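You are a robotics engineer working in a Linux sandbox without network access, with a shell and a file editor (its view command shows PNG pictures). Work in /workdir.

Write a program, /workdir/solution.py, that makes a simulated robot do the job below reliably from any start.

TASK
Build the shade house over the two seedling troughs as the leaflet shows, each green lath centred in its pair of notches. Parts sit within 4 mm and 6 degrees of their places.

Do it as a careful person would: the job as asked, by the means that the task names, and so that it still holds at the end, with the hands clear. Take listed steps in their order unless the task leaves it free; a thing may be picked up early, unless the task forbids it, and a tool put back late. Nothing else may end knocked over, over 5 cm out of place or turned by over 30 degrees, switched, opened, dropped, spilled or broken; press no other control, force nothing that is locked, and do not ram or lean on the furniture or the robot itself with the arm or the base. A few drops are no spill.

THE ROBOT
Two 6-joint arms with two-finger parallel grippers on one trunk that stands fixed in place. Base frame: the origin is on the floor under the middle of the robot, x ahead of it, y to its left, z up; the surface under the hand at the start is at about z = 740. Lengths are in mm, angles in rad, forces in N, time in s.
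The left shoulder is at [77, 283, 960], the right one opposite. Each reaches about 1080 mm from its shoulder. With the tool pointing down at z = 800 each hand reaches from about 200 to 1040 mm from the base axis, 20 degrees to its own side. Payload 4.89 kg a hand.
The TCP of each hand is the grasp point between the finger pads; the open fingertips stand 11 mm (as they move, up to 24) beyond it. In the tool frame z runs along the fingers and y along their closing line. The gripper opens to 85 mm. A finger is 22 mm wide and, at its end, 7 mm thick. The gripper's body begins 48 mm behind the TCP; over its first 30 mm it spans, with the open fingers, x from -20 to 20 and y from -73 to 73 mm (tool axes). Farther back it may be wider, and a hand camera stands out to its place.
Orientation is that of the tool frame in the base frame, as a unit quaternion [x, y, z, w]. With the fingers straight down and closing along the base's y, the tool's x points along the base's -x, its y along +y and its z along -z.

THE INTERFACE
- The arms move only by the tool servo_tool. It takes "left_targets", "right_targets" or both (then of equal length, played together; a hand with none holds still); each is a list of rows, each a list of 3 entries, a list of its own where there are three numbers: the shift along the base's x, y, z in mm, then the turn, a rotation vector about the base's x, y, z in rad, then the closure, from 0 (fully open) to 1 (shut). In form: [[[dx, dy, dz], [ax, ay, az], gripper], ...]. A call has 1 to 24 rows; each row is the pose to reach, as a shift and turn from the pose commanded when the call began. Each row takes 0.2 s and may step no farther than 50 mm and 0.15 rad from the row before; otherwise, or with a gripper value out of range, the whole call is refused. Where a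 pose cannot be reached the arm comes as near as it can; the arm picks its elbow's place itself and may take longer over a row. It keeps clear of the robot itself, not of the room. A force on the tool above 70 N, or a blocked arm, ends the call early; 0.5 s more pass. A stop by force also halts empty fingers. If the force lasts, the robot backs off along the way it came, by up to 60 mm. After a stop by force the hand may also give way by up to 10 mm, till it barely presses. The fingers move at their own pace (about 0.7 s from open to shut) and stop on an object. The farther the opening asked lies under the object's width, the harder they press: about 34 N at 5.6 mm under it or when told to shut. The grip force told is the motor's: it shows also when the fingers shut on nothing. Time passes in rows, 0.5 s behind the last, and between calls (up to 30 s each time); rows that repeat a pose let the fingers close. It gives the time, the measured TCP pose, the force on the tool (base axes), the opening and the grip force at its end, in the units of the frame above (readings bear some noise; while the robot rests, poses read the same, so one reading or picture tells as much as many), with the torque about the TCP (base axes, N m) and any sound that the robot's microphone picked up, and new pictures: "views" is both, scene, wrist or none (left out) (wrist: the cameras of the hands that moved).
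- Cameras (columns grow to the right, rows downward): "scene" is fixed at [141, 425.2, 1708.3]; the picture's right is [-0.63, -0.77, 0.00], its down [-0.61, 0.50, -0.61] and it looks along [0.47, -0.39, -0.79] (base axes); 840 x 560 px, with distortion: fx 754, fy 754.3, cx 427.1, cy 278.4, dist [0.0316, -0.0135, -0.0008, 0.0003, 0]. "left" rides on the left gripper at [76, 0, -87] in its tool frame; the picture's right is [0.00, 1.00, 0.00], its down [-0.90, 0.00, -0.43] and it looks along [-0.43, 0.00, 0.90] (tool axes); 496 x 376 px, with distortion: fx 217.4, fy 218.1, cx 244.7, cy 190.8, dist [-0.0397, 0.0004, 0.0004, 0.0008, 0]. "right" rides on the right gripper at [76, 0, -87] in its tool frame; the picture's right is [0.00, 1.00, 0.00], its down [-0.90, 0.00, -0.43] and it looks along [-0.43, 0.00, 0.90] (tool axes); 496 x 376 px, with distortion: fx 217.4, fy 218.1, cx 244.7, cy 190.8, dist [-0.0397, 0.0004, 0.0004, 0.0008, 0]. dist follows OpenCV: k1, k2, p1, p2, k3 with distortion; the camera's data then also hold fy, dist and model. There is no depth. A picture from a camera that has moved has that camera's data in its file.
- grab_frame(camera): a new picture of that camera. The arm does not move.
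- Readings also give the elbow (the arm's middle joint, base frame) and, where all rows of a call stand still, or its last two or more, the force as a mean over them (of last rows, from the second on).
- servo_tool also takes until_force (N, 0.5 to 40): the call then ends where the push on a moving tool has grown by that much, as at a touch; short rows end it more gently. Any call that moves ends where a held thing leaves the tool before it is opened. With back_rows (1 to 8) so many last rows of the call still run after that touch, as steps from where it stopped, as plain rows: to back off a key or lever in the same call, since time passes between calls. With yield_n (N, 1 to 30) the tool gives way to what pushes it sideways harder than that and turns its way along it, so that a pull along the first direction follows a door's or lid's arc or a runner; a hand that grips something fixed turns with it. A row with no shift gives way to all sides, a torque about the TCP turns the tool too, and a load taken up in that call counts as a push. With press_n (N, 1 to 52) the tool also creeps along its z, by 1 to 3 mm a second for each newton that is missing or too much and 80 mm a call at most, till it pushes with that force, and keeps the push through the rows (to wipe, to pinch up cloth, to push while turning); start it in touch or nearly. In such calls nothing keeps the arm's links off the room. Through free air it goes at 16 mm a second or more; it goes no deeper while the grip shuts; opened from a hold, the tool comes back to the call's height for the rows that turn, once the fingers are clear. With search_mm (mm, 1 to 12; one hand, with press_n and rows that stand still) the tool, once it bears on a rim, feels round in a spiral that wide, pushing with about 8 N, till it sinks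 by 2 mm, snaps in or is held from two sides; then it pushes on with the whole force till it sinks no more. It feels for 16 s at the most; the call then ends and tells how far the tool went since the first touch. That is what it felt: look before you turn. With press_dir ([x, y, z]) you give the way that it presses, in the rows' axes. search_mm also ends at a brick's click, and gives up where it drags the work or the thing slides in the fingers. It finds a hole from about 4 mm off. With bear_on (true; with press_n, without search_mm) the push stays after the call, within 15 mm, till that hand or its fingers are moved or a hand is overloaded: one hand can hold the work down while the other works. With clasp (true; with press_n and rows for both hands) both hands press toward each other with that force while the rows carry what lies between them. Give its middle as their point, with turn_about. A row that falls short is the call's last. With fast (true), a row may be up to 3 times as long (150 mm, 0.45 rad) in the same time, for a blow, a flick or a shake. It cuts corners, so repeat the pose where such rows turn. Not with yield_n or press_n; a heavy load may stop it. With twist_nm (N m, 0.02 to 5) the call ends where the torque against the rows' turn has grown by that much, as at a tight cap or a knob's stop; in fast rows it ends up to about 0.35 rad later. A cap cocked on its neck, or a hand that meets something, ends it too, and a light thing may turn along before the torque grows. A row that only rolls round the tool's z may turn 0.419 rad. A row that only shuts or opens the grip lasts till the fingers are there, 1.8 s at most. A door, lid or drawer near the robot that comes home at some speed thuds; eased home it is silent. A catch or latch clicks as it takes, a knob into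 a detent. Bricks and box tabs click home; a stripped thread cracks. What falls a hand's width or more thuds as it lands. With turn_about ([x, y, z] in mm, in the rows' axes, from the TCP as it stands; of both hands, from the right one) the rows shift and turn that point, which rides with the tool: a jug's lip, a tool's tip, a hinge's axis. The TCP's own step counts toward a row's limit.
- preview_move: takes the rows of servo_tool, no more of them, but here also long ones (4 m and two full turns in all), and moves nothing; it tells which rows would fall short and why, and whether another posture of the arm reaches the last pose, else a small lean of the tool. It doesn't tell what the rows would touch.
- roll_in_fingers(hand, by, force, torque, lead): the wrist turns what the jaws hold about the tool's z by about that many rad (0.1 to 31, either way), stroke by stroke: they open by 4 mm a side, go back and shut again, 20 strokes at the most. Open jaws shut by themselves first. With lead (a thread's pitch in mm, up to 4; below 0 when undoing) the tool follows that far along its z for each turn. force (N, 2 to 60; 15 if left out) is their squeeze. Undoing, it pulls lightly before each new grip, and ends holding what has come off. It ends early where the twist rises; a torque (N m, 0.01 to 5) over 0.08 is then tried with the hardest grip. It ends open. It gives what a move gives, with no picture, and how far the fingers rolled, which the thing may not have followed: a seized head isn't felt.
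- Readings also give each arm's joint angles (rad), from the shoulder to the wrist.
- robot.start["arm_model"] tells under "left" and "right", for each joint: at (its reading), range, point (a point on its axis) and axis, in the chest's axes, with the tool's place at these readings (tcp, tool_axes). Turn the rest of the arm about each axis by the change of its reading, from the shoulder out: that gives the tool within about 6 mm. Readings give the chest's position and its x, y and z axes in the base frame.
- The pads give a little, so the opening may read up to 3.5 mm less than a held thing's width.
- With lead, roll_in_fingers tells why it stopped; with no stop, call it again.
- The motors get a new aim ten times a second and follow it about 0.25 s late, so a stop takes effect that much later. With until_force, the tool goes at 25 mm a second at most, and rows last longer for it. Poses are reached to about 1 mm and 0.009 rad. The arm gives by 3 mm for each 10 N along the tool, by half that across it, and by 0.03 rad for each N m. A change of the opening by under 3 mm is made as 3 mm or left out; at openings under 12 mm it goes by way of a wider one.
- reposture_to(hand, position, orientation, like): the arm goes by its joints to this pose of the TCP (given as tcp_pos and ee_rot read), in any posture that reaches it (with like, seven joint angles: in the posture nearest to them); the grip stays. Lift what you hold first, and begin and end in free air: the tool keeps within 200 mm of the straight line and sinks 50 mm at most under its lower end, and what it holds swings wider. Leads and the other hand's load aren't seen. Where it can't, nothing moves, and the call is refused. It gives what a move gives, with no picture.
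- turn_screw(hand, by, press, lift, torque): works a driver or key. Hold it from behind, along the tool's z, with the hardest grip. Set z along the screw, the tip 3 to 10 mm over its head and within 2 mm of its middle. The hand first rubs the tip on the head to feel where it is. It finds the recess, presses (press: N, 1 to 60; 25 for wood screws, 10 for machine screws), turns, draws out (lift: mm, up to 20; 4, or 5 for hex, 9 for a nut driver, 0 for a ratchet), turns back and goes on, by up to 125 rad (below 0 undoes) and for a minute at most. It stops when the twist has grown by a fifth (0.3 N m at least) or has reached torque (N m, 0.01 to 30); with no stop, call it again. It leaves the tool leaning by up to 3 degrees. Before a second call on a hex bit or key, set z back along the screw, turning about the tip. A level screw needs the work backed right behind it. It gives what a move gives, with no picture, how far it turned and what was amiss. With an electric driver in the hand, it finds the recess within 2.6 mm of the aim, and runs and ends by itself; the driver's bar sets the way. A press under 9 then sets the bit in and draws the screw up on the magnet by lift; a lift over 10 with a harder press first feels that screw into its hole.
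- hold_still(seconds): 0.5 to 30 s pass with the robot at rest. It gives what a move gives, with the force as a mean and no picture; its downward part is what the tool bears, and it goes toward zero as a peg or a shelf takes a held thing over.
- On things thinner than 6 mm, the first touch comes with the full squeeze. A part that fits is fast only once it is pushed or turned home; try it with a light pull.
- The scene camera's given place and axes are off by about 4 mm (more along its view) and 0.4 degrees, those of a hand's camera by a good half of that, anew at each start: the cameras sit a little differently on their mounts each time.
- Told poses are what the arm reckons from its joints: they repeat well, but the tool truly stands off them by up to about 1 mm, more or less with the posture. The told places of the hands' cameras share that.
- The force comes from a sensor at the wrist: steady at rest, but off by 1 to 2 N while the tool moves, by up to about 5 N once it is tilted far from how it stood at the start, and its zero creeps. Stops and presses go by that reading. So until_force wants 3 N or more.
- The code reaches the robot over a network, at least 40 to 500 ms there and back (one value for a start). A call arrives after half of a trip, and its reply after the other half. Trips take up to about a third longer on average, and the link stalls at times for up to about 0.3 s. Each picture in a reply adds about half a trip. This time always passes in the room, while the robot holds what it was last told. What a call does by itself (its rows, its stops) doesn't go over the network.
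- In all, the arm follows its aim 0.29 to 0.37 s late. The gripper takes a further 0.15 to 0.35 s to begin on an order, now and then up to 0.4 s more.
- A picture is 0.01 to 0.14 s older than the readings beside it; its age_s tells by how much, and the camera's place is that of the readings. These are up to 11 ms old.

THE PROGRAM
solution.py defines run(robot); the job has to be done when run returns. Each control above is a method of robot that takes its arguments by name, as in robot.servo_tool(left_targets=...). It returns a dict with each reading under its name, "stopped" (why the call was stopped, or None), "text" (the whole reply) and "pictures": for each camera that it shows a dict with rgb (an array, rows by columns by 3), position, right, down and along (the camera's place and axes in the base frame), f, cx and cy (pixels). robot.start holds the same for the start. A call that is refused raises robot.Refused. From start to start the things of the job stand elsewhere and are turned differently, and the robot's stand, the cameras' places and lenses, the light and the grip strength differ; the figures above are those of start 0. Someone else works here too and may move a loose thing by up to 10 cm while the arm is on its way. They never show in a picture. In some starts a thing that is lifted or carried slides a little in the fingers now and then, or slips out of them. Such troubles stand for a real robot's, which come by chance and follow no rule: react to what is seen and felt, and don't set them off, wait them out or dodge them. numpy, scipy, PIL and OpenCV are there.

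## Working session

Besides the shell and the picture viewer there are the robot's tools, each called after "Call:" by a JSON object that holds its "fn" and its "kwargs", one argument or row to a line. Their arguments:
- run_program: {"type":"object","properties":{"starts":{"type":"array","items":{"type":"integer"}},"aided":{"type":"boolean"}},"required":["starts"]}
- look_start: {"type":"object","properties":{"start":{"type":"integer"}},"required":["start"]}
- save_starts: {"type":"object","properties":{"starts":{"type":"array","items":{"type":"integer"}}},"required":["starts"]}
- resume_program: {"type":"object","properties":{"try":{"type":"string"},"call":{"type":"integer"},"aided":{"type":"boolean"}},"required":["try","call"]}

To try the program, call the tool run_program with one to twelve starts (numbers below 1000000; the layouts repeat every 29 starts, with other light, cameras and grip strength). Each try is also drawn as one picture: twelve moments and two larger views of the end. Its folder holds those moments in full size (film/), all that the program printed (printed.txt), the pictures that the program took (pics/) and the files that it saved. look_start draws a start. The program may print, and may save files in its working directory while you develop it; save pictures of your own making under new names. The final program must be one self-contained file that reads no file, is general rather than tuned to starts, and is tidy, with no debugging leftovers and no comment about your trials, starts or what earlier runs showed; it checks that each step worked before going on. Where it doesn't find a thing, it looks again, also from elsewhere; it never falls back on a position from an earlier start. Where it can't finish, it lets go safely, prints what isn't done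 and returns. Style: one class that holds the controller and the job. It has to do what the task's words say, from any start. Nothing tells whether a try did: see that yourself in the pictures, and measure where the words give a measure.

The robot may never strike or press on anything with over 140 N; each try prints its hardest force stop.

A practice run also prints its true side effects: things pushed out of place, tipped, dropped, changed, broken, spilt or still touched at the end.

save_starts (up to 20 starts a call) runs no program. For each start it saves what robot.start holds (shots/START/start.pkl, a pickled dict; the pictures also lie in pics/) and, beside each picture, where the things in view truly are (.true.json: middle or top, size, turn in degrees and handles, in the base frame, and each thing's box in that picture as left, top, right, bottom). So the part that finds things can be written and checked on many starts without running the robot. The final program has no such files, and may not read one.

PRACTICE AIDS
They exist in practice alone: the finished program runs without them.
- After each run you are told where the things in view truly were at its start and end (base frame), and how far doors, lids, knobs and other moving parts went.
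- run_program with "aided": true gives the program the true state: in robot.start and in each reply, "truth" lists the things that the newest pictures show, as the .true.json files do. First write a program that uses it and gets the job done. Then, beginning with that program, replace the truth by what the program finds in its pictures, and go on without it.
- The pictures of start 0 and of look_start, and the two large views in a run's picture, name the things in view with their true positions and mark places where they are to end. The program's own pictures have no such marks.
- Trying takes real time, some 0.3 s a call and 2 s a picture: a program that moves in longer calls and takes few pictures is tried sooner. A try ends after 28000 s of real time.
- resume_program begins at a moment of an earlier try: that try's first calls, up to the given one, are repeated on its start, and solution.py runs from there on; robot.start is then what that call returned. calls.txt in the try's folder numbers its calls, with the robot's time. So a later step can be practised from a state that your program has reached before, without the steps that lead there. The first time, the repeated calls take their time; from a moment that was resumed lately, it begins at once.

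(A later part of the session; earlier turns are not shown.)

```bash
cd /workdir && cat dev/src/30_vision.py dev/src/40_find.py
```

```text
    # ------------------------------------------------------------------ shapes

    @staticmethod
    def face_edges(face, loops, width, weight=1.0, step=7.0, ridge=0.0):
        """Edge samples of a flat face whose material lies to the left of its loops.

        A row holds the point, the direction into the face, the face's normal, the
        face's width there, the sample's weight and, for a thin bright rim, its width.
        """
        rows = []
        for loop in loops:
            corners = np.array(loop, float)
            for a, b in zip(corners, np.roll(corners, -1, 0)):
                side = length(b - a)
                count = 1 if side < 5 else max(5, int(side / step))
                margin = min(2.5 / side, 0.25)
                inward = np.array([a[1] - b[1], b[0] - a[0], 0]) / side
                for share in np.linspace(margin, 1 - margin, count) if count > 1 else [0.5]:
                    point = carry(face, np.append(a + share * (b - a), 0))
                    rows.append(np.r_[point, face[:3, :3] @ inward, face[:3, 2], width, weight, ridge])
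        return np.array(rows)

    def build_outline(self, kind):
        x, y, z = np.array(SIZE[kind]) / 2
        top, bottom = frame((0, 0, z)), spin("x", 180) @ frame((0, 0, z))
        flanks = [spin("x", 90) @ frame((0, 0, y)), spin("z", 180) @ spin("x", 90) @ frame((0, 0, y))]
        ends = [spin("z", turn) @ spin("x", 90) @ frame((0, 0, x)) for turn in (90, -90)]
        plan, edges = rectangle(-x, x, -y, y), self.face_edges
        if kind == "floor":
            holes = [circle((i * HOLE_X, j * HOLE_Y), 5.3)[::-1] for i in (-1, 1) for j in (-1, 1)]
            faces = [edges(top, [plan] + holes, 10)]
        elif kind == "trough":
            faces = [edges(top, [rectangle(1 - x, x - 1, 1 - y, y - 1)], 30, step=5, ridge=2.0)]
        elif kind == "beam":
            cuts = [-x] + [n + side for n in NOTCHES for side in (-9.4, 9.4)] + [x]
            teeth = [rectangle(a, b, -y, y) for a, b in zip(cuts[::2], cuts[1::2])]
            holes = [circle((i * HOLE_X, 0), 5.6)[::-1] for i in (-1, 1)]
            comb = [(-x, -z), (x, -z), (x, z)]
            for n in NOTCHES[::-1]:
                comb += [(n + 8.5, z), (n + 8.5, z - NOTCH_DEPTH), (n - 8.5, z - NOTCH_DEPTH), (n - 8.5, z)]
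            faces = [edges(top, teeth, 16), edges(top, holes, 5), edges(bottom, [plan], 20), edges(bottom, holes, 5)]
            faces += [edges(flank, [comb + [(-x, z)]], 10) for flank in flanks]
            faces += [edges(end, [rectangle(-y, y, -z, z)], 18) for end in ends]
        elif kind == "lath":
            faces = [edges(face, [plan], 2 * y) for face in (top, bottom)]
            faces += [edges(flank, [rectangle(-x, x, -z, z)], 2 * z) for flank in flanks]
            faces += [edges(end, [rectangle(-y, y, -z, z)], 2 * z) for end in ends]
        elif kind == "post":
            faces = [edges(end @ frame((0, 0, -back)), [circle((0, 0), radius, 20)], width)
                     for end in ends for back, radius, width in ((TENON, y, 4), (1.2, 5, 8))]
        else:
            faces = [edges(top, [plan], 10, step=12)]
        return np.vstack([np.c_[face, np.full(len(face), n)] for n, face in enumerate(faces)])

    def edges_seen(self, part, eye):
        """The part's edge samples that face this eye, in the base frame."""
        rows = self.outlines[part.kind].copy()
        local = carry(inverse(part.pose), eye)
        facing = np.sum(unit(local - rows[:, :3]) * rows[:, 6:9], 1)
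        rows[:, 10] *= np.where(rows[:, 6:9] @ part.pose[2, :3] > 0.6, 1.0, 0.25)
        if part.kind == "post":
            toward = unit(local * (0, 1, 1))
            side = np.cross((1, 0, 0), toward)
            near = unit(rows[:, :3] * (0, 1, 1)) @ toward
            inner = np.abs(rows[:, 0]) < SIZE["post"][0] / 2 - TENON + 1
            far_rim = (facing < 0) & (near > 0.3) & inner
            rows[far_rim, 6:9] *= -1
            rows[far_rim, 10] = 1.0
            rows = rows[far_rim | ((facing > 0.15) & ((near > -0.6) | ~inner))]
            rows[:, 10] = np.maximum(rows[:, 10], 0.7)
            flanks = [np.r_[x, 9 * sign * side[1:], -sign * side, toward, 9, 0.5, 0, 9 + sign]
                      for x in np.linspace(-51, 51, 18) for sign in (-1, 1)]
            rows = np.vstack([rows, flanks])
        else:
            rows = rows[facing > 0.15]
        turn = part.pose[:3, :3].T
        return Record(point=carry(part.pose, rows[:, :3]), inward=rows[:, 3:6] @ turn, normal=rows[:, 6:9] @ turn,
                      width=rows[:, 9], weight=rows[:, 10], ridge=rows[:, 11], face=rows[:, 12])

    @staticmethod
    def tip_reach(gap):
        """How far the fingertips stand beyond the TCP at this opening."""
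        return np.sqrt(57.5 ** 2 - (gap / 2 - 5.65) ** 2) - 33.1

    def hand_spheres(self, gap):
        """Spheres (x, y, z, radius in the tool frame) that cover the gripper and its camera."""
        gap = round(gap)
        if gap not in self.hand_shapes:
            y, tip = gap / 2, self.tip_reach(gap)
            finger = [(x, y + 3.3, z, 3.3) for x in (-7.7, -2.6, 2.6, 7.7) for z in np.linspace(tip - 3.3, tip - 35, 8)]
            finger += [(x, y + out, tip - 0.5, 0.5) for x in (-10.5, 10.5) for out in (0.5, 6)]
            finger += [(x, y + 10, z, 3.7) for x in (-4, 0, 4) for z in np.linspace(tip - 9.5, tip - 35, 7)]
            knuckle, hub = np.array([y + 7.5, tip - 44.5]), np.array([y + 26, tip - 51])
            elbow = np.array([62.5, -87.5 + 1.5 * (tip - 11)])
            for a, b, half in ((knuckle, hub, 7), (hub, elbow, 7.5), (knuckle, (13, -77), 12), (elbow, (35, -83), 4)):
                finger += [(x, *place, 7.0) for x in (-half, 0, half) for place in np.linspace(a, b, 8)]
            body = [(x, v, z, 12.0) for x in (-8, 8) for v in (-16, 0, 16) for z in (-61, -76)]
            body += [(0, 0, z, 39.0) for z in range(-115, -200, -20)] + [(0, v, -84, 18.0) for v in (-24, 24)]
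            body += [(x, v, -106, 12.0) for x, v in circle((0, 0), 26, 12)]
            body += [(-43, v, z, 14.0) for v in (-8, 8) for z in (-95, -113)]
            body += [(82, v, -99, 17.0) for v in (-9, 9)] + [(x, 0, -110 + 0.43 * (x - 62), 10.0) for x in (46, 62)]
            self.hand_shapes[gap] = np.vstack([finger, np.multiply(finger, (1, -1, 1, 1)), body])
        return self.hand_shapes[gap]

    @staticmethod
    def solids(part):
        """Rounded boxes (pose, half sizes, radius) that cover a part."""
        half = np.array(SIZE[part.kind]) / 2
        if part.kind == "post":
            return [(part.pose, half - (TENON + 3, 9, 9), 9.0), (part.pose, half - (5, 9, 9), 5.0)]
        if part.kind == "trough":
            return [(part.pose, half, 0.0), (part.pose @ frame((0, 0, half[2])), np.array([60.0, 0, 0]), PLANT_HEIGHT)]
        return [(part.pose, half, 0.0)]

    # ---------------------------------------------------------------- pictures

    def look(self, hand):
        """Takes a picture with the hand's camera, whose place also tells the tool's pose best."""
        self.play(hand, [hand.tool])
        picture = self.robot.grab_frame(camera=hand.name)["pictures"][hand.name]
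        told = np.eye(4)
        told[:3] = np.array([picture[key] for key in ("right", "down", "along", "position")], float).T
        told[:3, :3] = Rotation.from_matrix(told[:3, :3]).as_matrix()
        image = cv2.GaussianBlur(np.asarray(picture["rgb"], np.float32)[..., :3], (0, 0), 0.7)
        lens = (picture["f"], picture.get("fy", picture["f"]), picture["cx"], picture["cy"])
        view = Record(hand=hand, told=told, image=image, lens=lens, dist=picture.get("dist", np.zeros(5)))
        hand.mounts.append(inverse(hand.tool) @ told)
        mounts = np.array(hand.mounts)
        hand.mount = frame(mounts[:, :3, 3].mean(0), Rotation.from_matrix(mounts[:, :3, :3]).mean().as_rotvec())
        hand.tool = told @ inverse(hand.mount)
        view.clear = self.clear_pixels(view, hand.gap)
        return view

    @staticmethod
    def eye(view):
        return view.told @ view.hand.camera_fix

    def project(self, view, points):
        """Pixels of points in the base frame; points behind the camera land off the picture."""
        local = carry(inverse(self.eye(view)), points)
        x, y = np.clip(np.moveaxis(local[..., :2] / np.maximum(local[..., 2:], 1e-3), -1, 0), -2.2, 2.2)
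        k1, k2, p1, p2, k3 = view.dist
        r2 = x * x + y * y
        radial = 1 + r2 * (k1 + r2 * (k2 + r2 * k3))
        fx, fy, cx, cy = view.lens
        return np.stack([fx * (x * radial + 2 * p1 * x * y + p2 * (r2 + 2 * x * x)) + cx,
                         fy * (y * radial + 2 * p2 * x * y + p1 * (r2 + 2 * y * y)) + cy], -1)

    @staticmethod
    def sample(image, pixels):
        pixels = pixels.astype(np.float32)
        return cv2.remap(image, pixels[..., 0], pixels[..., 1], cv2.INTER_LINEAR)

    def clear_pixels(self, view, gap):
        """1 where the picture is not taken up by the hand's own gripper."""
        height, width = view.image.shape[:2]
        fx, fy, cx, cy = view.lens
        grid = np.stack(np.meshgrid(np.arange(0.5, width, 2), np.arange(0.5, height, 2)), -1)
        flat = cv2.undistortPoints(grid.reshape(-1, 1, 2), np.array([[fx, 0, cx], [0, fy, cy], [0, 0, 1]]),
                                   np.array(view.dist, float))[:, 0]
        rays = unit(np.c_[flat, np.ones(len(flat))]).astype(np.float32)
        spheres = self.hand_spheres(gap)
        spheres = spheres[spheres[:, 0] < 40]
        centres = carry(inverse(view.hand.mount @ view.hand.camera_fix), spheres[:, :3])
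        limit = np.sqrt(length(centres) ** 2 - (spheres[:, 3] + 1.0) ** 2)
        clear = ~np.any(rays @ centres.T.astype(np.float32) > limit, 1)
        clear = cv2.resize(clear.reshape(grid.shape[:2]).astype(np.float32), (width, height))
        clear = cv2.morphologyEx(clear, cv2.MORPH_OPEN, np.ones((7, 7), np.uint8))
        clear[:2] = clear[-2:] = clear[:, :2] = clear[:, -2:] = 0
        return clear

    def hidden(self, eye, points, others):
        """Which points lie behind one of the other parts, seen from the eye."""
        result = np.zeros(len(points), bool)
        for part in others:
            for pose, half, radius in self.solids(part):
                back = inverse(pose)
                start, rays = carry(back, eye), (points - eye) @ back[:3, :3].T
                rays[np.abs(rays) < 1e-9] = 1e-9
                half = half + radius + (1.0, 1.0, -0.5)
                a, b = (-half - start) / rays, (half - start) / rays
                enter, leave = np.minimum(a, b).max(1), np.maximum(a, b).min(1)
                result |= (enter < leave) & (leave > 0) & (enter < 1 - 4 / length(rays))
        return result

    def trace(self, view, part, reach, others):
        """Looks across each visible edge of the part for the real edge, within reach mm."""
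        eye = self.eye(view)[:3, 3]
        edge = self.edges_seen(part, eye)
        if not len(edge.point):
            return None
        pixel = self.project(view, edge.point)
        slope = np.stack([self.project(view, edge.point + 0.1 * axis) - pixel for axis in np.eye(3)], -1) / 0.1
        along = unit(np.einsum("nij,nj->ni", slope, np.cross(edge.normal, edge.inward)))
        across = along[:, ::-1] * (1, -1)
        scale = np.einsum("ni,nij,nj->n", across, slope, edge.inward)
        across *= -np.sign(scale)[:, None]
        scale = np.abs(scale)
        keep = self.sample(view.clear, pixel[:, None] + across[:, None] * np.array([-2, 0, 2])[:, None]).min(1) > 0.9
        keep &= (scale * edge.width > 2.5) & ~self.hidden(eye, edge.point, others)
        if keep.sum() < 3:
            return None
        edge = Record(**{name: values[keep] for name, values in vars(edge).items()})
        pixel, slope, along, across, scale = (values[keep] for values in (pixel, slope, along, across, scale))

        span = np.clip(reach * view.lens[0] / length(edge.point - eye), 2.0, 16.0)
        steps = np.arange(-np.ceil(span.max()) - 5, np.ceil(span.max()) + 5.1, 0.5)
        line = pixel[:, None] + across[:, None] * steps[:, None]
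        colours = sum(self.sample(view.image, line + shift * along[:, None]) for shift in (-1, 0, 1)) / 3
        usable = (self.sample(view.clear, line) > 0.9) & (np.abs(steps) <= span[:, None])
        inside = pixel - across * np.minimum(0.45 * scale * edge.width, 3 + span)[:, None]
        strength, score = self.edge_scores(edge, colours, self.sample(view.image, inside[:, None])[:, 0], scale)
        peak = (strength >= np.roll(strength, 1, 1)) & (strength > np.roll(strength, -1, 1))
        score = score * peak * usable * (1 - 0.5 * (steps / span[:, None]) ** 2)
        rows, best = np.arange(len(pixel)), np.clip(score.argmax(1), 2, len(steps) - 3)
        before, at, after = (strength[rows, best + shift] for shift in (-2, 0, 2))
        offset = steps[best] + np.clip(0.5 * (before - after) / np.minimum(before - 2 * at + after, -1e-6), -0.5, 0.5)
        found = np.clip(score[rows, best] / 22, 0, 1) ** 2
        return Record(point=edge.point, offset=offset, span=span, found=found, weight=edge.weight, pixel=pixel,
                      across=across, gradient=np.einsum("ni,nij->nj", across, slope), ridge=edge.ridge)

    @staticmethod
    def edge_scores(edge, colours, inside, scale):
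        """How sharp, and how much like this face's border, each place on the search lines is."""
        change = np.roll(colours, -2, 1) - np.roll(colours, 2, 1)
        if edge.ridge.any():
            rise = change.min(2) * (change.min(2) > 0) + change.max(2) * (change.max(2) < 0)
            half = np.clip(np.round(edge.ridge * scale), 3, 8).astype(int)[:, None]
            index = np.arange(rise.shape[1])
            up = np.take_along_axis(rise, (index - half) % len(index), 1)
            down = -np.take_along_axis(rise, (index + half) % len(index), 1)
            return up + down, 2 * np.sqrt(np.maximum(up, 0) * np.maximum(down, 0))
        own = np.zeros_like(inside)
        for face in np.unique(edge.face):
            own[edge.face == face] = np.median(inside[edge.face == face], 0)
        own = 0.6 * own + 0.4 * inside
        apart = length(colours - own[:, None]) / (0.25 * length(own) + 20)[:, None]
        inner, outer = np.roll(apart, 4, 1), np.roll(apart, -4, 1)
        strength = length(change)
        return strength, strength * np.exp(-0.5 * inner ** 2) * (outer > 0.7 * inner)

    def fit(self, parts, views, sigma, reaches=(4, 2, 1, 1), axes=np.eye(3), calibrate=False):
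        """Moves the parts, as one body, onto their edges in the views.

        sigma says how far the body may be off, in mm and degrees along these axes. With
        calibrate, the mount of the views' camera is corrected too. Returns the share of
        the visible edges that were found, their number and the pose's remaining doubt.
        """
        sigma = np.r_[sigma[:3], np.radians(sigma[3:])]
        prior = 1 / np.r_[sigma, [3.0] * 3, [0.006] * 3] ** 2
< truncated lines 251-274 >
...trust[:, None]) + np.diag(prior)
                step = np.linalg.solve(normal, slopes.T @ (trust * offset) - prior * total)
            total += step
            move = frame(centre + axes @ step[:3], axes @ step[3:6]) @ frame(-centre)
            for part in parts:
                part.pose = move @ part.pose
            if calibrate:
                hand.camera_fix = hand.camera_fix @ frame(step[6:9], step[9:])
            on_edge = (np.abs(offset - slopes @ step) < 1.0) * np.minimum(4 * found, 1)
            result.share, result.count = np.average(on_edge, weights=weight ** 2), np.sum(on_edge * weight)
            result.visible = np.sum(weight)
            result.doubt = np.sqrt(np.diag(np.linalg.inv(normal)))[:6]
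        return result

    # ----------------------------------------------------------------- finding

    def things(self, kind=None):
        """The parts, or those of one kind, whose place is known."""
        return [part for part in self.parts if part.pose is not None and kind in (None, part.kind)]

    @staticmethod
    def likeness(kind, colours):
        """How much, from 0 to 1, these colours are the kind's."""
        red, green, blue = np.moveaxis(colours + 10, -1, 0)
        redness, blueness, spread = COLOUR[kind]
        too_red, overexposed = np.log(red / green) - redness, red > 257
        stray = np.where(overexposed, np.maximum(too_red, 0), too_red) ** 2 + (np.log(blue / green) - blueness) ** 2
        light = {"board": (135 - green) / 25, "leaflet": (green - 135) / 30}.get(kind, (green - 45) / 30)
        return np.clip(1.4 * np.exp(-0.5 * stray / spread ** 2), 0, 1) * np.clip(light, 0, 1)

    def silhouette(self, view, parts):
        mask = np.zeros(view.clear.shape, np.uint8)
        corners = np.array(list(itertools.product((-1, 1), repeat=3)))
        for pose, half, radius in itertools.chain(*map(self.solids, parts)):
            pixels = self.project(view, carry(pose, corners * (half + radius + 1)))
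            cv2.fillConvexPoly(mask, cv2.convexHull(np.round(pixels).astype(np.int32)), 1)
        return mask

    def colour_map(self, kind, views, level):
        """A plan of where the views show the kind's colour at this height, known things left out."""
        grid = np.stack(np.meshgrid(np.arange(*TABLE_X, CELL), np.arange(*TABLE_Y, CELL), [level - TABLE_Z]), -1)
        grid = grid[:, :, 0] + self.middle
        known = [thing for thing in self.things() if thing is not self.board]
        tall = [thing for thing in known if thing.pose[2, 3] > level + 20]
        alike = [thing for thing in known if self.likeness_between(kind, thing.kind)]
        total, weights = 0.0, 0.0
        for view in views:
            pixels = self.project(view, grid)
            weight = self.sample(view.clear * (1 - self.silhouette(view, tall)), pixels)
            weight = weight * (400 / length(grid - self.eye(view)[:3, 3])) ** 4
            total += weight * self.sample(self.likeness(kind, view.image) * (1 - self.silhouette(view, alike)), pixels)
            weights += weight
        return (total / (weights + 0.03)).astype(np.float32)

    @staticmethod
    def likeness_between(kind, other):
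        return kind != "board" and (other == "leaflet" or length(np.subtract(COLOUR[kind], COLOUR[other])) < 0.15)

    def peaks(self, plan, half, rim_weight, yaws, front_only=False):
        """The likeliest places (x, y, yaw) of a bright rectangle on the plan, the best first."""
        reach = int((np.hypot(*half) + 12) / CELL)
        u, v = np.meshgrid(*[np.arange(-reach, reach + 1) * CELL] * 2)
        best, best_yaw = np.zeros_like(plan), np.zeros_like(plan)
        for yaw in yaws:
            cos, sin = np.cos(np.radians(yaw)), np.sin(np.radians(yaw))
            along, across = cos * u + sin * v, cos * v - sin * u
            outside = np.maximum(np.abs(along) - half[0], np.abs(across) - half[1])
            inner = np.clip(0.5 - outside / CELL, 0, 1)
            rim = (outside > 3) & (outside < 10) & ((across < 0) | (not front_only))
            score = cv2.filter2D(plan, -1, inner / inner.sum() - rim_weight * rim / rim.sum(), borderType=0)
            best_yaw[score > best] = yaw
            best = np.maximum(best, score)
        while best.max() > 0.2:
            row, column = np.unravel_index(best.argmax(), best.shape)
            yield *self.middle[:2] + (TABLE_X[0] + column * CELL, TABLE_Y[0] + row * CELL), best_yaw[row, column]
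            cv2.ellipse(best, (int(column), int(row)), (int(half[0] / CELL) + 4, int(half[1] / CELL) + 4),
                        float(best_yaw[row, column]), 0, 360, 0, -1)

    def guesses(self, kind, views, rest, count):
        """Lists of poses in which parts of this kind may lie on something of the height rest."""
        x, y, z = np.array(SIZE[kind]) / 2
        if kind == "leaflet":
            foot = frame((0, -12, 0)) @ spin("x", LEAFLET_LEAN) @ frame((0, y, 0))
            spots = self.peaks(self.colour_map(kind, views, rest), (x, 12), 1.0, range(-135, -44, 3), True)
            return [[frame((a, b, rest)) @ spin("z", yaw) @ foot] for a, b, yaw in itertools.islice(spots, count)]
        result = []
        if kind == "post" and self.rack.pose is not None:
            result = [[self.rack.pose @ frame((along, 0, SIZE["rack"][2] / 2 - TENON + x)) @ spin("y", -90)] for along in RACK_HOLES]
            result += [[self.seat_pose(seat)] for seat in self.seats if seat.kind == kind and seat.part is None]
        half = {"trough": (40, 9), "post": (x - TENON, y)}.get(kind, (x, y))
        rolls = {"beam": (0, 90, -90, 180), "lath": (0, 90)}.get(kind, (0,))
        spots = self.peaks(self.colour_map(kind, views, rest + 2 * z), half, 0.6, range(0, 180, 3))
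        return result + [[frame((a, b, rest + z)) @ spin("z", yaw) @ spin("x", roll) for roll in rolls]
                         for a, b, yaw in itertools.islice(spots, count)]

    def shows_colour(self, part, views):
        """How much the views show the part's colour where it is thought to be; 1 if they can't tell."""
        x, _, z = np.array(SIZE[part.kind]) / 2
        line = np.linspace((-32, 0, z), (32, 0, z), 9) if part.kind == "trough" else np.linspace((-0.75 * x, 0, 0), (0.75 * x, 0, 0), 15)
        points, others = carry(part.pose, line), [thing for thing in self.things() if thing is not part]
        colours = []
        for view in views:
            pixels = self.project(view, points)[:, None]
            free = (self.sample(view.clear, pixels)[:, 0] > 0.9) & ~self.hidden(self.eye(view)[:3, 3], points, others)
            colours.extend(self.sample(view.image, pixels)[free, 0])
        return np.mean(self.likeness(part.kind, np.array(colours))) if len(colours) > 3 else 1.0

    def judge(self, kind, pose, views):
        """Fits a part of this kind from a guessed pose; its merit is 0 where the views don't bear it out."""
        trial, fixed = Record(kind=kind, pose=pose), kind in ("board", "rack", "floor")
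        sigma = (10, 10, 4, 0.01, 0.01, 4) if fixed else (10, 10, 10, 12, 12, 6)
        found = self.fit([trial], views, sigma, (12, 8, 5, 3, 2, 1.5, 1))
        colour = 1.0 if kind in ("board", "leaflet") else self.shows_colour(trial, views)
        share, count = (0.8, 100) if kind == "floor" else (0.55, 30)
        trial.merit = found.share * found.count ** 0.3 * (found.share > share and found.count > count and colour > 0.25)
        self.note("  judge", kind, round(found.share, 2), int(found.count), round(colour, 2), trial.pose[:3, 3].round(1))
        return trial

    def missing(self, kind=None):
        return [part for part in self.parts if part.pose is None and kind in (None, part.kind)]

    def find(self, kind, views, rests=(TABLE_Z + BOARD,)):
        """Looks for the missing parts of a kind in these views, lying at these heights."""
        for rest in rests:
            if not self.missing(kind):
                break
            guesses = self.guesses(kind, views, rest, len(self.missing(kind)) + 2)
            trials = [self.judge(kind, pose, views) for poses in guesses for pose in poses]
            for trial in sorted(trials, key=lambda trial: -trial.merit):
                body = self.swept(self.part_spheres(kind), [trial.pose])
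                if trial.merit and self.missing(kind) and self.clearance(body, self.things(kind)) > -4:
                    self.missing(kind)[0].pose = self.settled(trial)
        return not self.missing(kind)

    @staticmethod
    def settled(part):
        """The part's pose, turned in itself so that z or x is up, and levelled if it nearly is."""
        pose = max((part.pose @ turn for turn in SYMMETRIES.get(part.kind, [np.eye(4)])),
                   key=lambda pose: pose[2, 2] + 2 * pose[2, 0] * (abs(pose[2, 0]) > 0.7))
        axis = pose[:3, np.abs(pose[2, :3]).argmax()]
        lean = np.cross(axis * np.sign(axis[2]), UP)
        if part.kind != "leaflet" and length(lean) < 0.06 and (abs(pose[2, 0]) < 0.015 or abs(pose[2, 0]) > 0.9997):
            pose = frame(pose[:3, 3], lean) @ frame(-pose[:3, 3]) @ pose
        return pose

    def find_rack(self, views):
        """Finds the board, and on one of its two ends the rack."""
        if self.find("board", views, [TABLE_Z]) and self.rack.pose is None:
            places = [self.board.pose @ spin("z", turn) @ frame(RACK_ON_BOARD) for turn in (0, 180)]
            trial = max((self.judge("rack", place, views) for place in places), key=lambda trial: trial.merit)
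            self.rack.pose = trial.pose if trial.merit else None

    def look_at(self, hand, point, distance, yaw=0.0, pitch=0.0):
        """A list with a picture of the point, taken from as near overhead as the arm can; empty if it can't."""
        for lean in (0, 12, 24, 36):
            outward = unit(np.cross(point - hand.base, UP)) * np.radians(lean)
            goal = frame(point, outward) @ tool_at((0, 0, 0), yaw, pitch) @ frame((-20, 0, -distance))
            if self.posture(hand, goal).effort[0] < 3 and self.travel(hand, goal):
                return [self.look(hand)]
        return []

    def look_over(self, hand, shift=0.0):
        """Pictures from high above of the hand's half of the work."""
        places = ((-110, 330), (60, 300), (-60, 30))
        return sum((self.look_at(hand, self.middle + (x + shift, y * hand.side, 0), 325)
                    for x, y in places), [])

    def calibrate(self, hand, far_views):
        """Learns how the camera really sits on the hand from pictures of the floor from all sides."""
        views, centre = [], self.floor.pose[:3, 3]
        for distance, yaw, pitch in ((165, 85, -15), (190, 0, 20), (150, -85, 0), (180, -160, 10)):
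            views += self.look_at(hand, centre, distance, yaw * hand.side, pitch)
        found = self.fit([self.floor], views + far_views, (8, 8, 2, 0.01, 0.01, 2), (10, 6, 4, 2, 1, 1), calibrate=True)
        self.note("calibrated", hand.name, len(views), round(found.share, 2), self.floor.pose[:3, 3].round(2))
        return views

    def survey(self):
        """Finds everything on the table."""
        for hand in self.hands.values():
            self.glide(hand, raised(hand.tool, max(0, 1060 - hand.tool[2, 3])))
        views = []
        for hand, x in itertools.product(self.hands.values(), (600, 750, 450)):
            if self.floor.pose is None:
                views += self.look_at(hand, np.array([x, 30 * hand.side, TABLE_Z]), 325)
                self.find("floor", views)
        if self.floor.pose is None:
            raise Stuck("the floor is not to be seen")
        self.middle[:2] = self.floor.pose[:2, 3]
        for hand in self.hands.values():
            for shift in (0, 90):
                if not shift or self.leaflet.pose is None:
                    views += self.look_over(hand, shift)
                    self.find("leaflet", views, [TABLE_Z])
            views += self.calibrate(hand, [view for view in views if view.hand is hand])
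        self.leaflet.pose = None
        self.find("leaflet", views, [TABLE_Z])
        self.find_rack(views)
        for kind in ("post", "trough", "beam", "lath"):
            self.find(kind, views)

    def lose(self, part):
        """Forgets where a part is, but not where it last was."""
        part.last_place, part.pose = part.pose[:3, 3], None
        if part.seat is not None:
            part.seat.part = part.seat = None

    def search(self, hand):
        """Looks for the missing parts round where they last were, then all over the table."""
        self.set_opening(hand, max(hand.opening, 30.0))
        rests = [TABLE_Z + BOARD + height for height in (0, 25, 60, 100, 145)]
        for part in self.missing():
            views = []
            for step in range(3):
                if part.pose is not None:
                    break
                if step < 2:
                    centre = np.append(part.last_place[:2], TABLE_Z + 30)
                    near = self.hands["left" if centre[1] > self.middle[1] else "right"]
                    near = hand if abs(centre[1]) < 150 else near
                    for shift in (((-40, -70), (-40, 70)), ((80, 90), (80, -90), (-130, 0)))[step]:
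                        views += self.look_at(near, centre + (*shift, 0), 250)
                else:
                    views += sum((self.look_over(other) for other in self.hands.values()), [])
                self.check_things(views)
                if part.kind in ("board", "rack"):
                    self.find_rack(views)
                else:
                    self.find(part.kind, views, [TABLE_Z] if part is self.leaflet else rests)
            if part.pose is None:
                raise Stuck(f"a {part.kind} is not to be found")

    def house(self):
        return [self.floor] + [seat.part for seat in self.seats if seat.part is not None]

    def check_things(self, views):
        """Follows the house and the loose parts in these views, and loses those that are gone."""
        self.fit(self.house(), views, (1.5, 1.5, 0.5, 0.01, 0.01, 0.3), (4, 2, 1, 1))
        held = [hand.load for hand in self.hands.values()]
        for part in self.things():
            if part.kind in SYMMETRIES and not any(part is load for load in held):
                before = part.pose
                found = self.fit([part], views, (2, 2, 0.2, 0.1, 0.1, 1), (5, 3, 1.5, 1))
                if found.visible > 15:
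                    colour = self.shows_colour(part, views)
                    if found.share < 0.5 or colour < 0.5:
                        self.note("  doubt", part.kind, before[:3, 3].round(), round(found.share, 2), int(found.visible), round(colour, 2))
                    if found.share < 0.25 or colour < 0.2:
                        self.lose(part)
                        continue
                if part.seat is not None or found.visible < 15 or found.share < 0.5:
                    part.pose = before

    def note(self, *words):
        print(*words)
```

```bash
cd /workdir && cat dev/src/50_plan.py dev/src/60_job.py
```

```text
    # ---------------------------------------------------------------- planning

    def lay_out_seats(self):
        """Lists the places to fill in the leaflet's order; within a step, the far ones first."""
        places = {"trough": [(0, y) for y in (-RECESS_Y, RECESS_Y)],
                  "post": [(x, y) for x in (-HOLE_X, HOLE_X) for y in (-HOLE_Y, HOLE_Y)],
                  "beam": [(0, y) for y in (-HOLE_Y, HOLE_Y)],
                  "lath": [(x, 0) for x in NOTCHES]}
        for kind, spots in places.items():
            toward = self.floor.pose[:2, :2].T @ (1, 0.2 if kind == "lath" else -0.2)
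            self.seats += [Record(kind=kind, at=at, part=None) for at in sorted(spots, key=lambda at: -toward @ at)]

    def seat_pose(self, seat):
        """Where the seat's part belongs, on the floor as it was last seen."""
        top, height = SIZE["floor"][2] / 2, SIZE[seat.kind][2] / 2
        shoulder = top + SIZE["post"][0] - 2 * TENON
        z, turn = {"trough": (top - RECESS_DEPTH + height, np.eye(4)),
                   "post": ((top + shoulder) / 2, spin("y", -90)),
                   "beam": (shoulder + height, np.eye(4)),
                   "lath": (shoulder + SIZE["beam"][2] - NOTCH_DEPTH + height, spin("z", 90))}[seat.kind]
        return self.floor.pose @ frame((*seat.at, z)) @ turn

    @staticmethod
    def lies_on(part):
        """The turn about its length, in degrees, that takes the part's z to its face that is up."""
        if part.kind == "post":
            return 0
        return int(90 * round(np.arctan2(-part.pose[2, 1], part.pose[2, 2]) / (np.pi / 2)))

    def grips(self, kind, side_up):
        """Ways to grip a part: the tool's pose in the part's frame as it closes and once it holds."""
        if (kind, side_up) in self.grip_tables:
            return self.grip_tables[kind, side_up]
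        reach, width, height = SIZE[kind][0] / 2, *(SIZE[kind][:0:-1] if side_up % 180 else SIZE[kind][1:])
        if kind == "post":
            shapes = [(along, lean, 0, sink, extra) for along in (20, 30) for lean in (90, 80, 70, 60, 50, 40)
                      for sink, extra in ((12 * np.cos(np.radians(lean)), 0), (7 - 11 * np.sin(np.radians(lean)), 1))]
        else:
            heights = [height - 7] if side_up else {"trough": (9, 14), "beam": (2.5, 7), "lath": (2, 4.5)}[kind]
            shapes = [(along, lean, roll, height / 2 - tip - 11 * abs(np.sin(np.radians(lean))),
                       (along / 45) ** 2 + (roll / 8) ** 2 + shallow)
                      for along in np.arange(-0.8, 0.81, 0.08) * reach for lean in (0, -10, 10, -20, 20, -30, 30)
                      for roll in (0, -12, 12, -24, 24) for shallow, tip in enumerate(heights)]
        table = []
        for (along, lean, roll, sink, cost), flip in itertools.product(shapes, (0, 180)):
            hold = frame((along, 0, -sink)) @ tool_at((0, 0, 0)) @ spin("y", lean) @ spin("z", flip)
            hold = hold @ frame((0, 0, -self.tip_reach(width)))
            marks = [(-reach, 0, 0)] if kind == "post" else [(end * min(reach, HOLE_X + 10), 0, height / 2) for end in (-1, 1)]
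            sight = carry(inverse(hold), np.array(marks)) - CAMERA
            bearing = np.degrees(np.arctan2(-sight[:, 0], sight[:, 2]))
            unseen = np.min(np.maximum(np.maximum(-5 - bearing, bearing - 28), 0))
            table.append(Record(take=spin("x", side_up + roll) @ hold, hold=spin("x", side_up) @ hold, width=width,
                                cost=cost + min(unseen / 2.5, 5)))
        return self.grip_tables.setdefault((kind, side_up), table)

    @staticmethod
    def backed_off(tool, distance):
        """The tool drawn up along its finger pads."""
        return frame(distance * unit(UP - tool[2, 1] * tool[:3, 1])) @ tool

    def crowding(self, hand, tool, gap, things):
        """How unpleasantly near to things the open hand comes on its way down to this pose (inf: it touches)."""
        if self.clearance(self.robot_spheres(hand, [tool], gap), things, 2.0) < 0.7:
            return np.inf
        way = [self.backed_off(tool, distance) for distance in (5, 15, 30, 45, HOVER)]
        room = self.clearance(self.robot_spheres(hand, way, gap), things, 6.5)
        return ((6.5 - room) / 2) ** 2 if room > 1.2 else np.inf

    def strain(self, hand, tools):
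        """The cost, for the arm, of working at each of these tool poses."""
        flat = tools.reshape(-1, 4, 4)
        tilt = np.degrees(np.arccos(np.clip(-flat[:, 2, 2], -1, 1)))
        effort = np.maximum(*(self.posture(hand, raised(flat, height)).effort for height in (0, HOVER)))
        return np.where(tilt < 75, effort + (tilt / 18) ** 2, np.inf).reshape(tools.shape[:-2])

    def best_pose(self, hand, tools, strains, gaps, things):
        """The cost, index and opening of the best of these tool poses, its crowding counted."""
        best = (np.inf, None, None)
        for index in np.argsort(strains):
            for gap, extra in gaps:
                if strains[index] + extra < best[0]:
                    best = min(best, (strains[index] + extra + self.crowding(hand, tools[index], gap, things), index, gap),
                               key=lambda choice: choice[0])
        return best

    def plan(self, parts, goals, goal_costs=0.0):
        """The easiest way to take one of the parts to one of the goal poses; None if there is none."""
        options = []
        for part, hand in itertools.product(parts, self.hands.values()):
            others = [thing for thing in self.things() if thing is not part]
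            lifted = self.swept(self.part_spheres(part.kind), [raised(part.pose, height) for height in (18, 35, 50)])
            covered = 20.0 * (self.clearance(lifted, others, 0.0) < -2)
            grips = self.grips(part.kind, self.lies_on(part))
            turns = np.array(SYMMETRIES["post"] if part.kind == "post" else [np.eye(4)])
            takes = (part.pose @ turns) @ np.array([grip.take for grip in grips])[:, None]
            puts = np.array(goals) @ np.array([grip.hold for grip in grips])[:, None]
            taking, putting = self.strain(hand, takes), self.strain(hand, puts) + goal_costs
            for n, grip in enumerate(grips):
                extra = grip.cost + covered + 0.3 * hand.parked
                options.append((extra + taking[n].min() + putting[n].min(), extra, part, hand, grip, turns, others,
                                takes[n], taking[n], puts[n], putting[n]))
        best = Record(cost=np.inf)
        options.sort(key=lambda option: option[0])
        for least, extra, part, hand, grip, turns, others, takes, taking, puts, putting in options[:2500]:
            if least >= best.cost:
                break
            gaps = ((grip.width + 11, 0.0), (grip.width + RELEASE, 2.0))
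            take_cost, start, gap = self.best_pose(hand, takes, taking, gaps, others)
            if extra + take_cost + putting.min() >= best.cost:
                continue
            put_cost, end, _ = self.best_pose(hand, puts, putting, [(grip.width + RELEASE, 0.0)], others)
            if extra + take_cost + put_cost < best.cost:
                ends = (raised(takes[start], LIFT), raised(puts[end], LIFT))
                if self.route(hand, *ends, grip.width, part, grip.hold):
                    best = Record(cost=extra + take_cost + put_cost, part=part, hand=hand, grip=grip, turn=turns[start],
                                  gap=gap, goal=goals[end])
        return best if best.cost < np.inf else None

    def free_spots(self, part):
        """Poses in which the part would lie flat and alone on the board, and what each costs."""
        others = [thing for thing in self.things() if thing is not part and thing is not self.board]
        (x, y, z), (board_x, board_y, board_z) = np.array(SIZE[part.kind]) / 2, np.array(SIZE["board"]) / 2
        spots = []
        for yaw, reach in ((0, (x, y + 30)), (90, (y + 30, x))):
            for a, b in itertools.product(np.linspace(reach[0] - board_x, board_x - reach[0], 21),
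                                          np.linspace(reach[1] - board_y, board_y - reach[1], 7)):
                pose = self.board.pose @ frame((a, b, board_z + z)) @ spin("z", yaw)
                room = self.clearance(self.swept(self.part_spheres(part.kind), [raised(pose, 45 - z)]) * (1, 1, 0, 1)
                                      + (0, 0, pose[2, 3], 0), others, 60.0)
                spots.append((room, pose))
        spots = sorted(spots, key=lambda spot: length(spot[1][:3, 3] - self.middle) / 20 - spot[0])[:10]
        return [pose for room, pose in spots if room > 8]

    # --------------------------------------------------------------- handling

    def pick_up(self, plan):
        """Looks at the part from close by, takes it as planned and lifts it."""
        hand, part, grip = plan.hand, plan.part, plan.grip
        hand.opening, planned = plan.gap, part.pose
        if not self.travel(hand, self.backed_off(planned @ plan.turn @ grip.take, HOVER)):
            raise Setback(f"a {part.kind} is out of the arm's reach")
        self.check_things([self.look(hand)])
        if self.missing() or max(apart(part.pose, planned)) > 5:
            raise Setback("something has been moved")
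        self.note("take", part.kind, hand.name, round(plan.cost, 1), part.pose[:3, 3].round(1), (part.pose - planned)[:3, 3].round(1), plan.gap)
        tool = part.pose @ plan.turn @ grip.take
        self.glide(hand, self.backed_off(tool, HOVER - 8))
        if self.feel(hand, tool, 8.0, 5.0):
            self.glide(hand, self.backed_off(tool, HOVER))
            self.lose(part)
            raise Setback(f"the fingers met something beside a {part.kind}")
        self.set_opening(hand, 0.0)
        if abs(hand.gap - grip.width) > 4.5:
            self.set_opening(hand, max(plan.gap, hand.gap + RELEASE))
            self.glide(hand, self.backed_off(tool, HOVER))
            self.lose(part)
            raise Setback(f"the fingers did not close on a {part.kind}")
        if part.seat is not None:
            part.seat.part = part.seat = None
        hand.load, hand.width, hand.grip = part, grip.width, grip.hold @ inverse(tool) @ hand.tool
        self.glide(hand, raised(hand.tool, LIFT), 12.0)

    def measure_grip(self, hand, view):
        """Finds out from the hand's own picture how the part sits in the fingers."""
        part, axes = hand.load, hand.tool[:3, :3]
        expected, trials = hand.tool @ inverse(hand.grip), []
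        roll = 3.0 if part.kind == "trough" else 0.3
        for shift, pitch in ((0, 0), (-9, 0), (9, 0), (0, -7), (0, 7), (-18, 0), (18, 0), (0, -15), (0, 15)):
            part.pose = hand.tool @ spin("y", pitch) @ inverse(hand.grip) @ frame((shift, 0, 0))
            found = self.fit([part], [view], (4, 0.5, 1.5, roll, 3, 0.5), (5, 3, 2, 1, 1), axes)
            trials.append((found.share * found.count ** 0.5 * (1.05 if not trials else 1), found.share, found.count, part.pose))
        _, share, count, part.pose = max(trials, key=lambda trial: trial[0])
        change = inverse(hand.tool) @ part.pose @ inverse(expected) @ hand.tool
        self.note("  grip", round(share, 2), int(count), (axes.T @ (part.pose - expected)[:3, 3]).round(1), np.degrees(turn_of(change)).round(1))
        if share < 0.4 or count < 12:
            part.pose = expected
            return False
        hand.grip = inverse(part.pose) @ hand.tool
        return True

    @staticmethod
    def nearest_turn(kind, goal, pose):
        """The goal, turned as the part's shape allows so that it is nearest to this pose."""
        goal = min((goal @ turn for turn in SYMMETRIES[kind]), key=lambda turned: apart(turned, pose)[1])
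        if kind == "post":
            goal = goal @ frame(turn=(turn_of(inverse(goal) @ pose)[0], 0, 0))
        return goal

    def let_go(self, hand):
        part, hand.load = hand.load, None
        self.set_opening(hand, hand.width + RELEASE)
        self.glide(hand, self.backed_off(hand.tool, HOVER), 15.0)
        return part

    def insert(self, hand, seat, goal):
        """Lines the held part up over its seat by sight and lowers it by touch; tells whether it went in."""
        part, depth = hand.load, SEAT_DEPTH[seat.kind]
        if not self.travel(hand, raised(goal @ hand.grip, depth + 18)):
            return False
        for nudge in ((0, 0), (0, 0), (1.2, 0), (-1.2, 0), (0, 1.2), (0, -1.2)):
            for _ in range(3):
                view = self.look(hand)
                self.check_things([view])
                if self.floor.pose is None or not self.measure_grip(hand, view):
                    return False
                goal = self.nearest_turn(seat.kind, self.seat_pose(seat), part.pose)
                tool = frame((*nudge, 0)) @ goal @ hand.grip
                distance, angle = apart(raised(tool, hand.tool[2, 3] - tool[2, 3]), hand.tool)
                self.note("  off", (tool - hand.tool)[:3, 3].round(1), round(angle, 1))
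                if distance < 4 and angle < 2:
                    break
                self.glide(hand, raised(tool, depth + 12))
            self.glide(hand, raised(tool, depth + 4))
            for force in (5.0, 10.0):
                touched = self.feel(hand, raised(tool, -5), force)
                short = hand.tool[2, 3] - tool[2, 3]
                self.note("  felt", touched, round(short, 1), (hand.tool - tool)[:2, 3].round(1))
                if short < 1.5:
                    return True
            self.glide(hand, raised(tool, depth + 12), 10.0)
        return False

    def set_aside(self, hand):
        """Lays the held part down on a free spot, or else right below the hand."""
        part = hand.load
        others = [thing for thing in self.things() if thing is not part]
        turns = SYMMETRIES[part.kind]
        tools = np.array([spot @ turn @ hand.grip for spot in self.free_spots(part) for turn in turns]).reshape(-1, 4, 4)
        _, index, _ = self.best_pose(hand, tools, self.strain(hand, tools), [(hand.width + RELEASE, 0.0)], others)
        if index is not None:
            self.travel(hand, raised(tools[index], LIFT))
        self.feel(hand, raised(hand.tool, TABLE_Z - hand.tool[2, 3]), 5.0, 4.0)
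        self.lose(self.let_go(hand))

    def move_aside(self, part):
        """Takes a part to a free spot; one that lies on its side is tipped toward its right way up."""
        side_up, goals, costs = self.lies_on(part), [], []
        rolls = {0: [0], 90: [-38], -90: [38]}.get(side_up, [-116, 116])
        for spot, turn, roll in itertools.product(self.free_spots(part), (0, 180), rolls):
            pose = spot @ spin("z", turn) @ spin("x", roll)
            sunk = np.abs(pose[2, :3]) @ SIZE[part.kind] / 2 - SIZE[part.kind][2] / 2
            for height in (1, 4, 8, 14, 20) if roll else (0,):
                goals.append(raised(pose, sunk + height))
                costs.append(height / 3)
        plan = self.plan([part], goals, np.array(costs)) if goals else None
        if plan is None:
            raise Setback(f"there is no way to take a {part.kind}")
        self.pick_up(plan)
        hand = plan.hand
        if not self.travel(hand, raised(plan.goal @ hand.grip, LIFT)):
            raise Setback("a free spot is out of the arm's reach")
        self.feel(hand, plan.goal @ hand.grip, 5.0, 4.0)
        self.lose(self.let_go(hand))

    def misfit(self, part, seat):
        """How far, at worst, the part's ends are from their places, and by how many degrees it is turned."""
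        goal = self.nearest_turn(seat.kind, self.seat_pose(seat), part.pose)
        ends = np.outer((-0.4, 0.4), (SIZE[part.kind][0], 0, 0))
        return length(carry(part.pose, ends) - carry(goal, ends)).max(), apart(part.pose, goal)[1]

    def fill(self, seat):
        """One attempt at getting a part into this seat."""
        loose = [part for part in self.things(seat.kind) if part.seat is None]
        ready = [part for part in loose if self.lies_on(part) == 0]
        goals = [self.seat_pose(seat) @ turn for turn in SYMMETRIES[seat.kind][:24]]
        plan = self.plan(ready, goals)
        if plan is None:
            self.move_aside(min(loose, key=lambda part: self.lies_on(part) == 0))
            return
        hand = plan.hand
        self.pick_up(plan)
        if not self.insert(hand, seat, plan.goal):
            raise Setback(f"a {seat.kind} did not go into its place")
        part = self.let_go(hand)
        part.pose = self.nearest_turn(seat.kind, self.seat_pose(seat), part.pose)
        part.seat, seat.part = seat, part
        view = self.look(hand)
        self.check_things([view])
        if part.pose is not None:
            found = self.fit([part], [view], (2, 2, 0.3, 0.3, 0.3, 1), (5, 3, 1.5, 1))
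            distance, angle = self.misfit(part, seat)
            self.note("  put", round(found.share, 2), int(found.count), round(distance, 1), round(angle, 1), part.pose[:3, 3].round(1))
            if distance > 3:
                self.lose(part)

    # ------------------------------------------------------------------ the job

    def build(self):
        self.survey()
        self.lay_out_seats()
        hand, setbacks = self.hands["right"], 0
        for _ in range(60):
            try:
                for hand in self.hands.values():
                    if hand.load is not None:
                        self.set_aside(hand)
                hand = min(self.hands.values(), key=lambda hand: hand.parked)
                self.search(hand)
                empty = [seat for seat in self.seats if seat.part is None]
                if not empty:
                    return
                self.fill(empty[0])
            except Setback as setback:
                print("Trying again:", setback)
                setbacks += 1
                if setbacks > 15:
                    break
        raise Stuck("too many attempts have failed")

    def run(self):
        try:
            self.build()
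        except (Stuck, Setback, self.robot.Refused) as reason:
            print("Stopping:", reason)
        for hand in self.hands.values():
            try:
                if hand.load is not None:
                    self.set_aside(hand)
                self.park(hand)
            except (Stuck, Setback, self.robot.Refused) as reason:
                print(f"The {hand.name} hand could not be cleared:", reason)
        empty = [seat.kind for seat in self.seats if seat.part is None]
        if not self.seats:
            print("Not done: nothing has been built.")
        elif empty:
            print("Not done:", ", ".join(f"{empty.count(kind)} x {kind}" for kind in dict.fromkeys(empty)))
        else:
            print("The shade house is built.")


def run(robot):
    ShadeHouseBuilder(robot).run()
```

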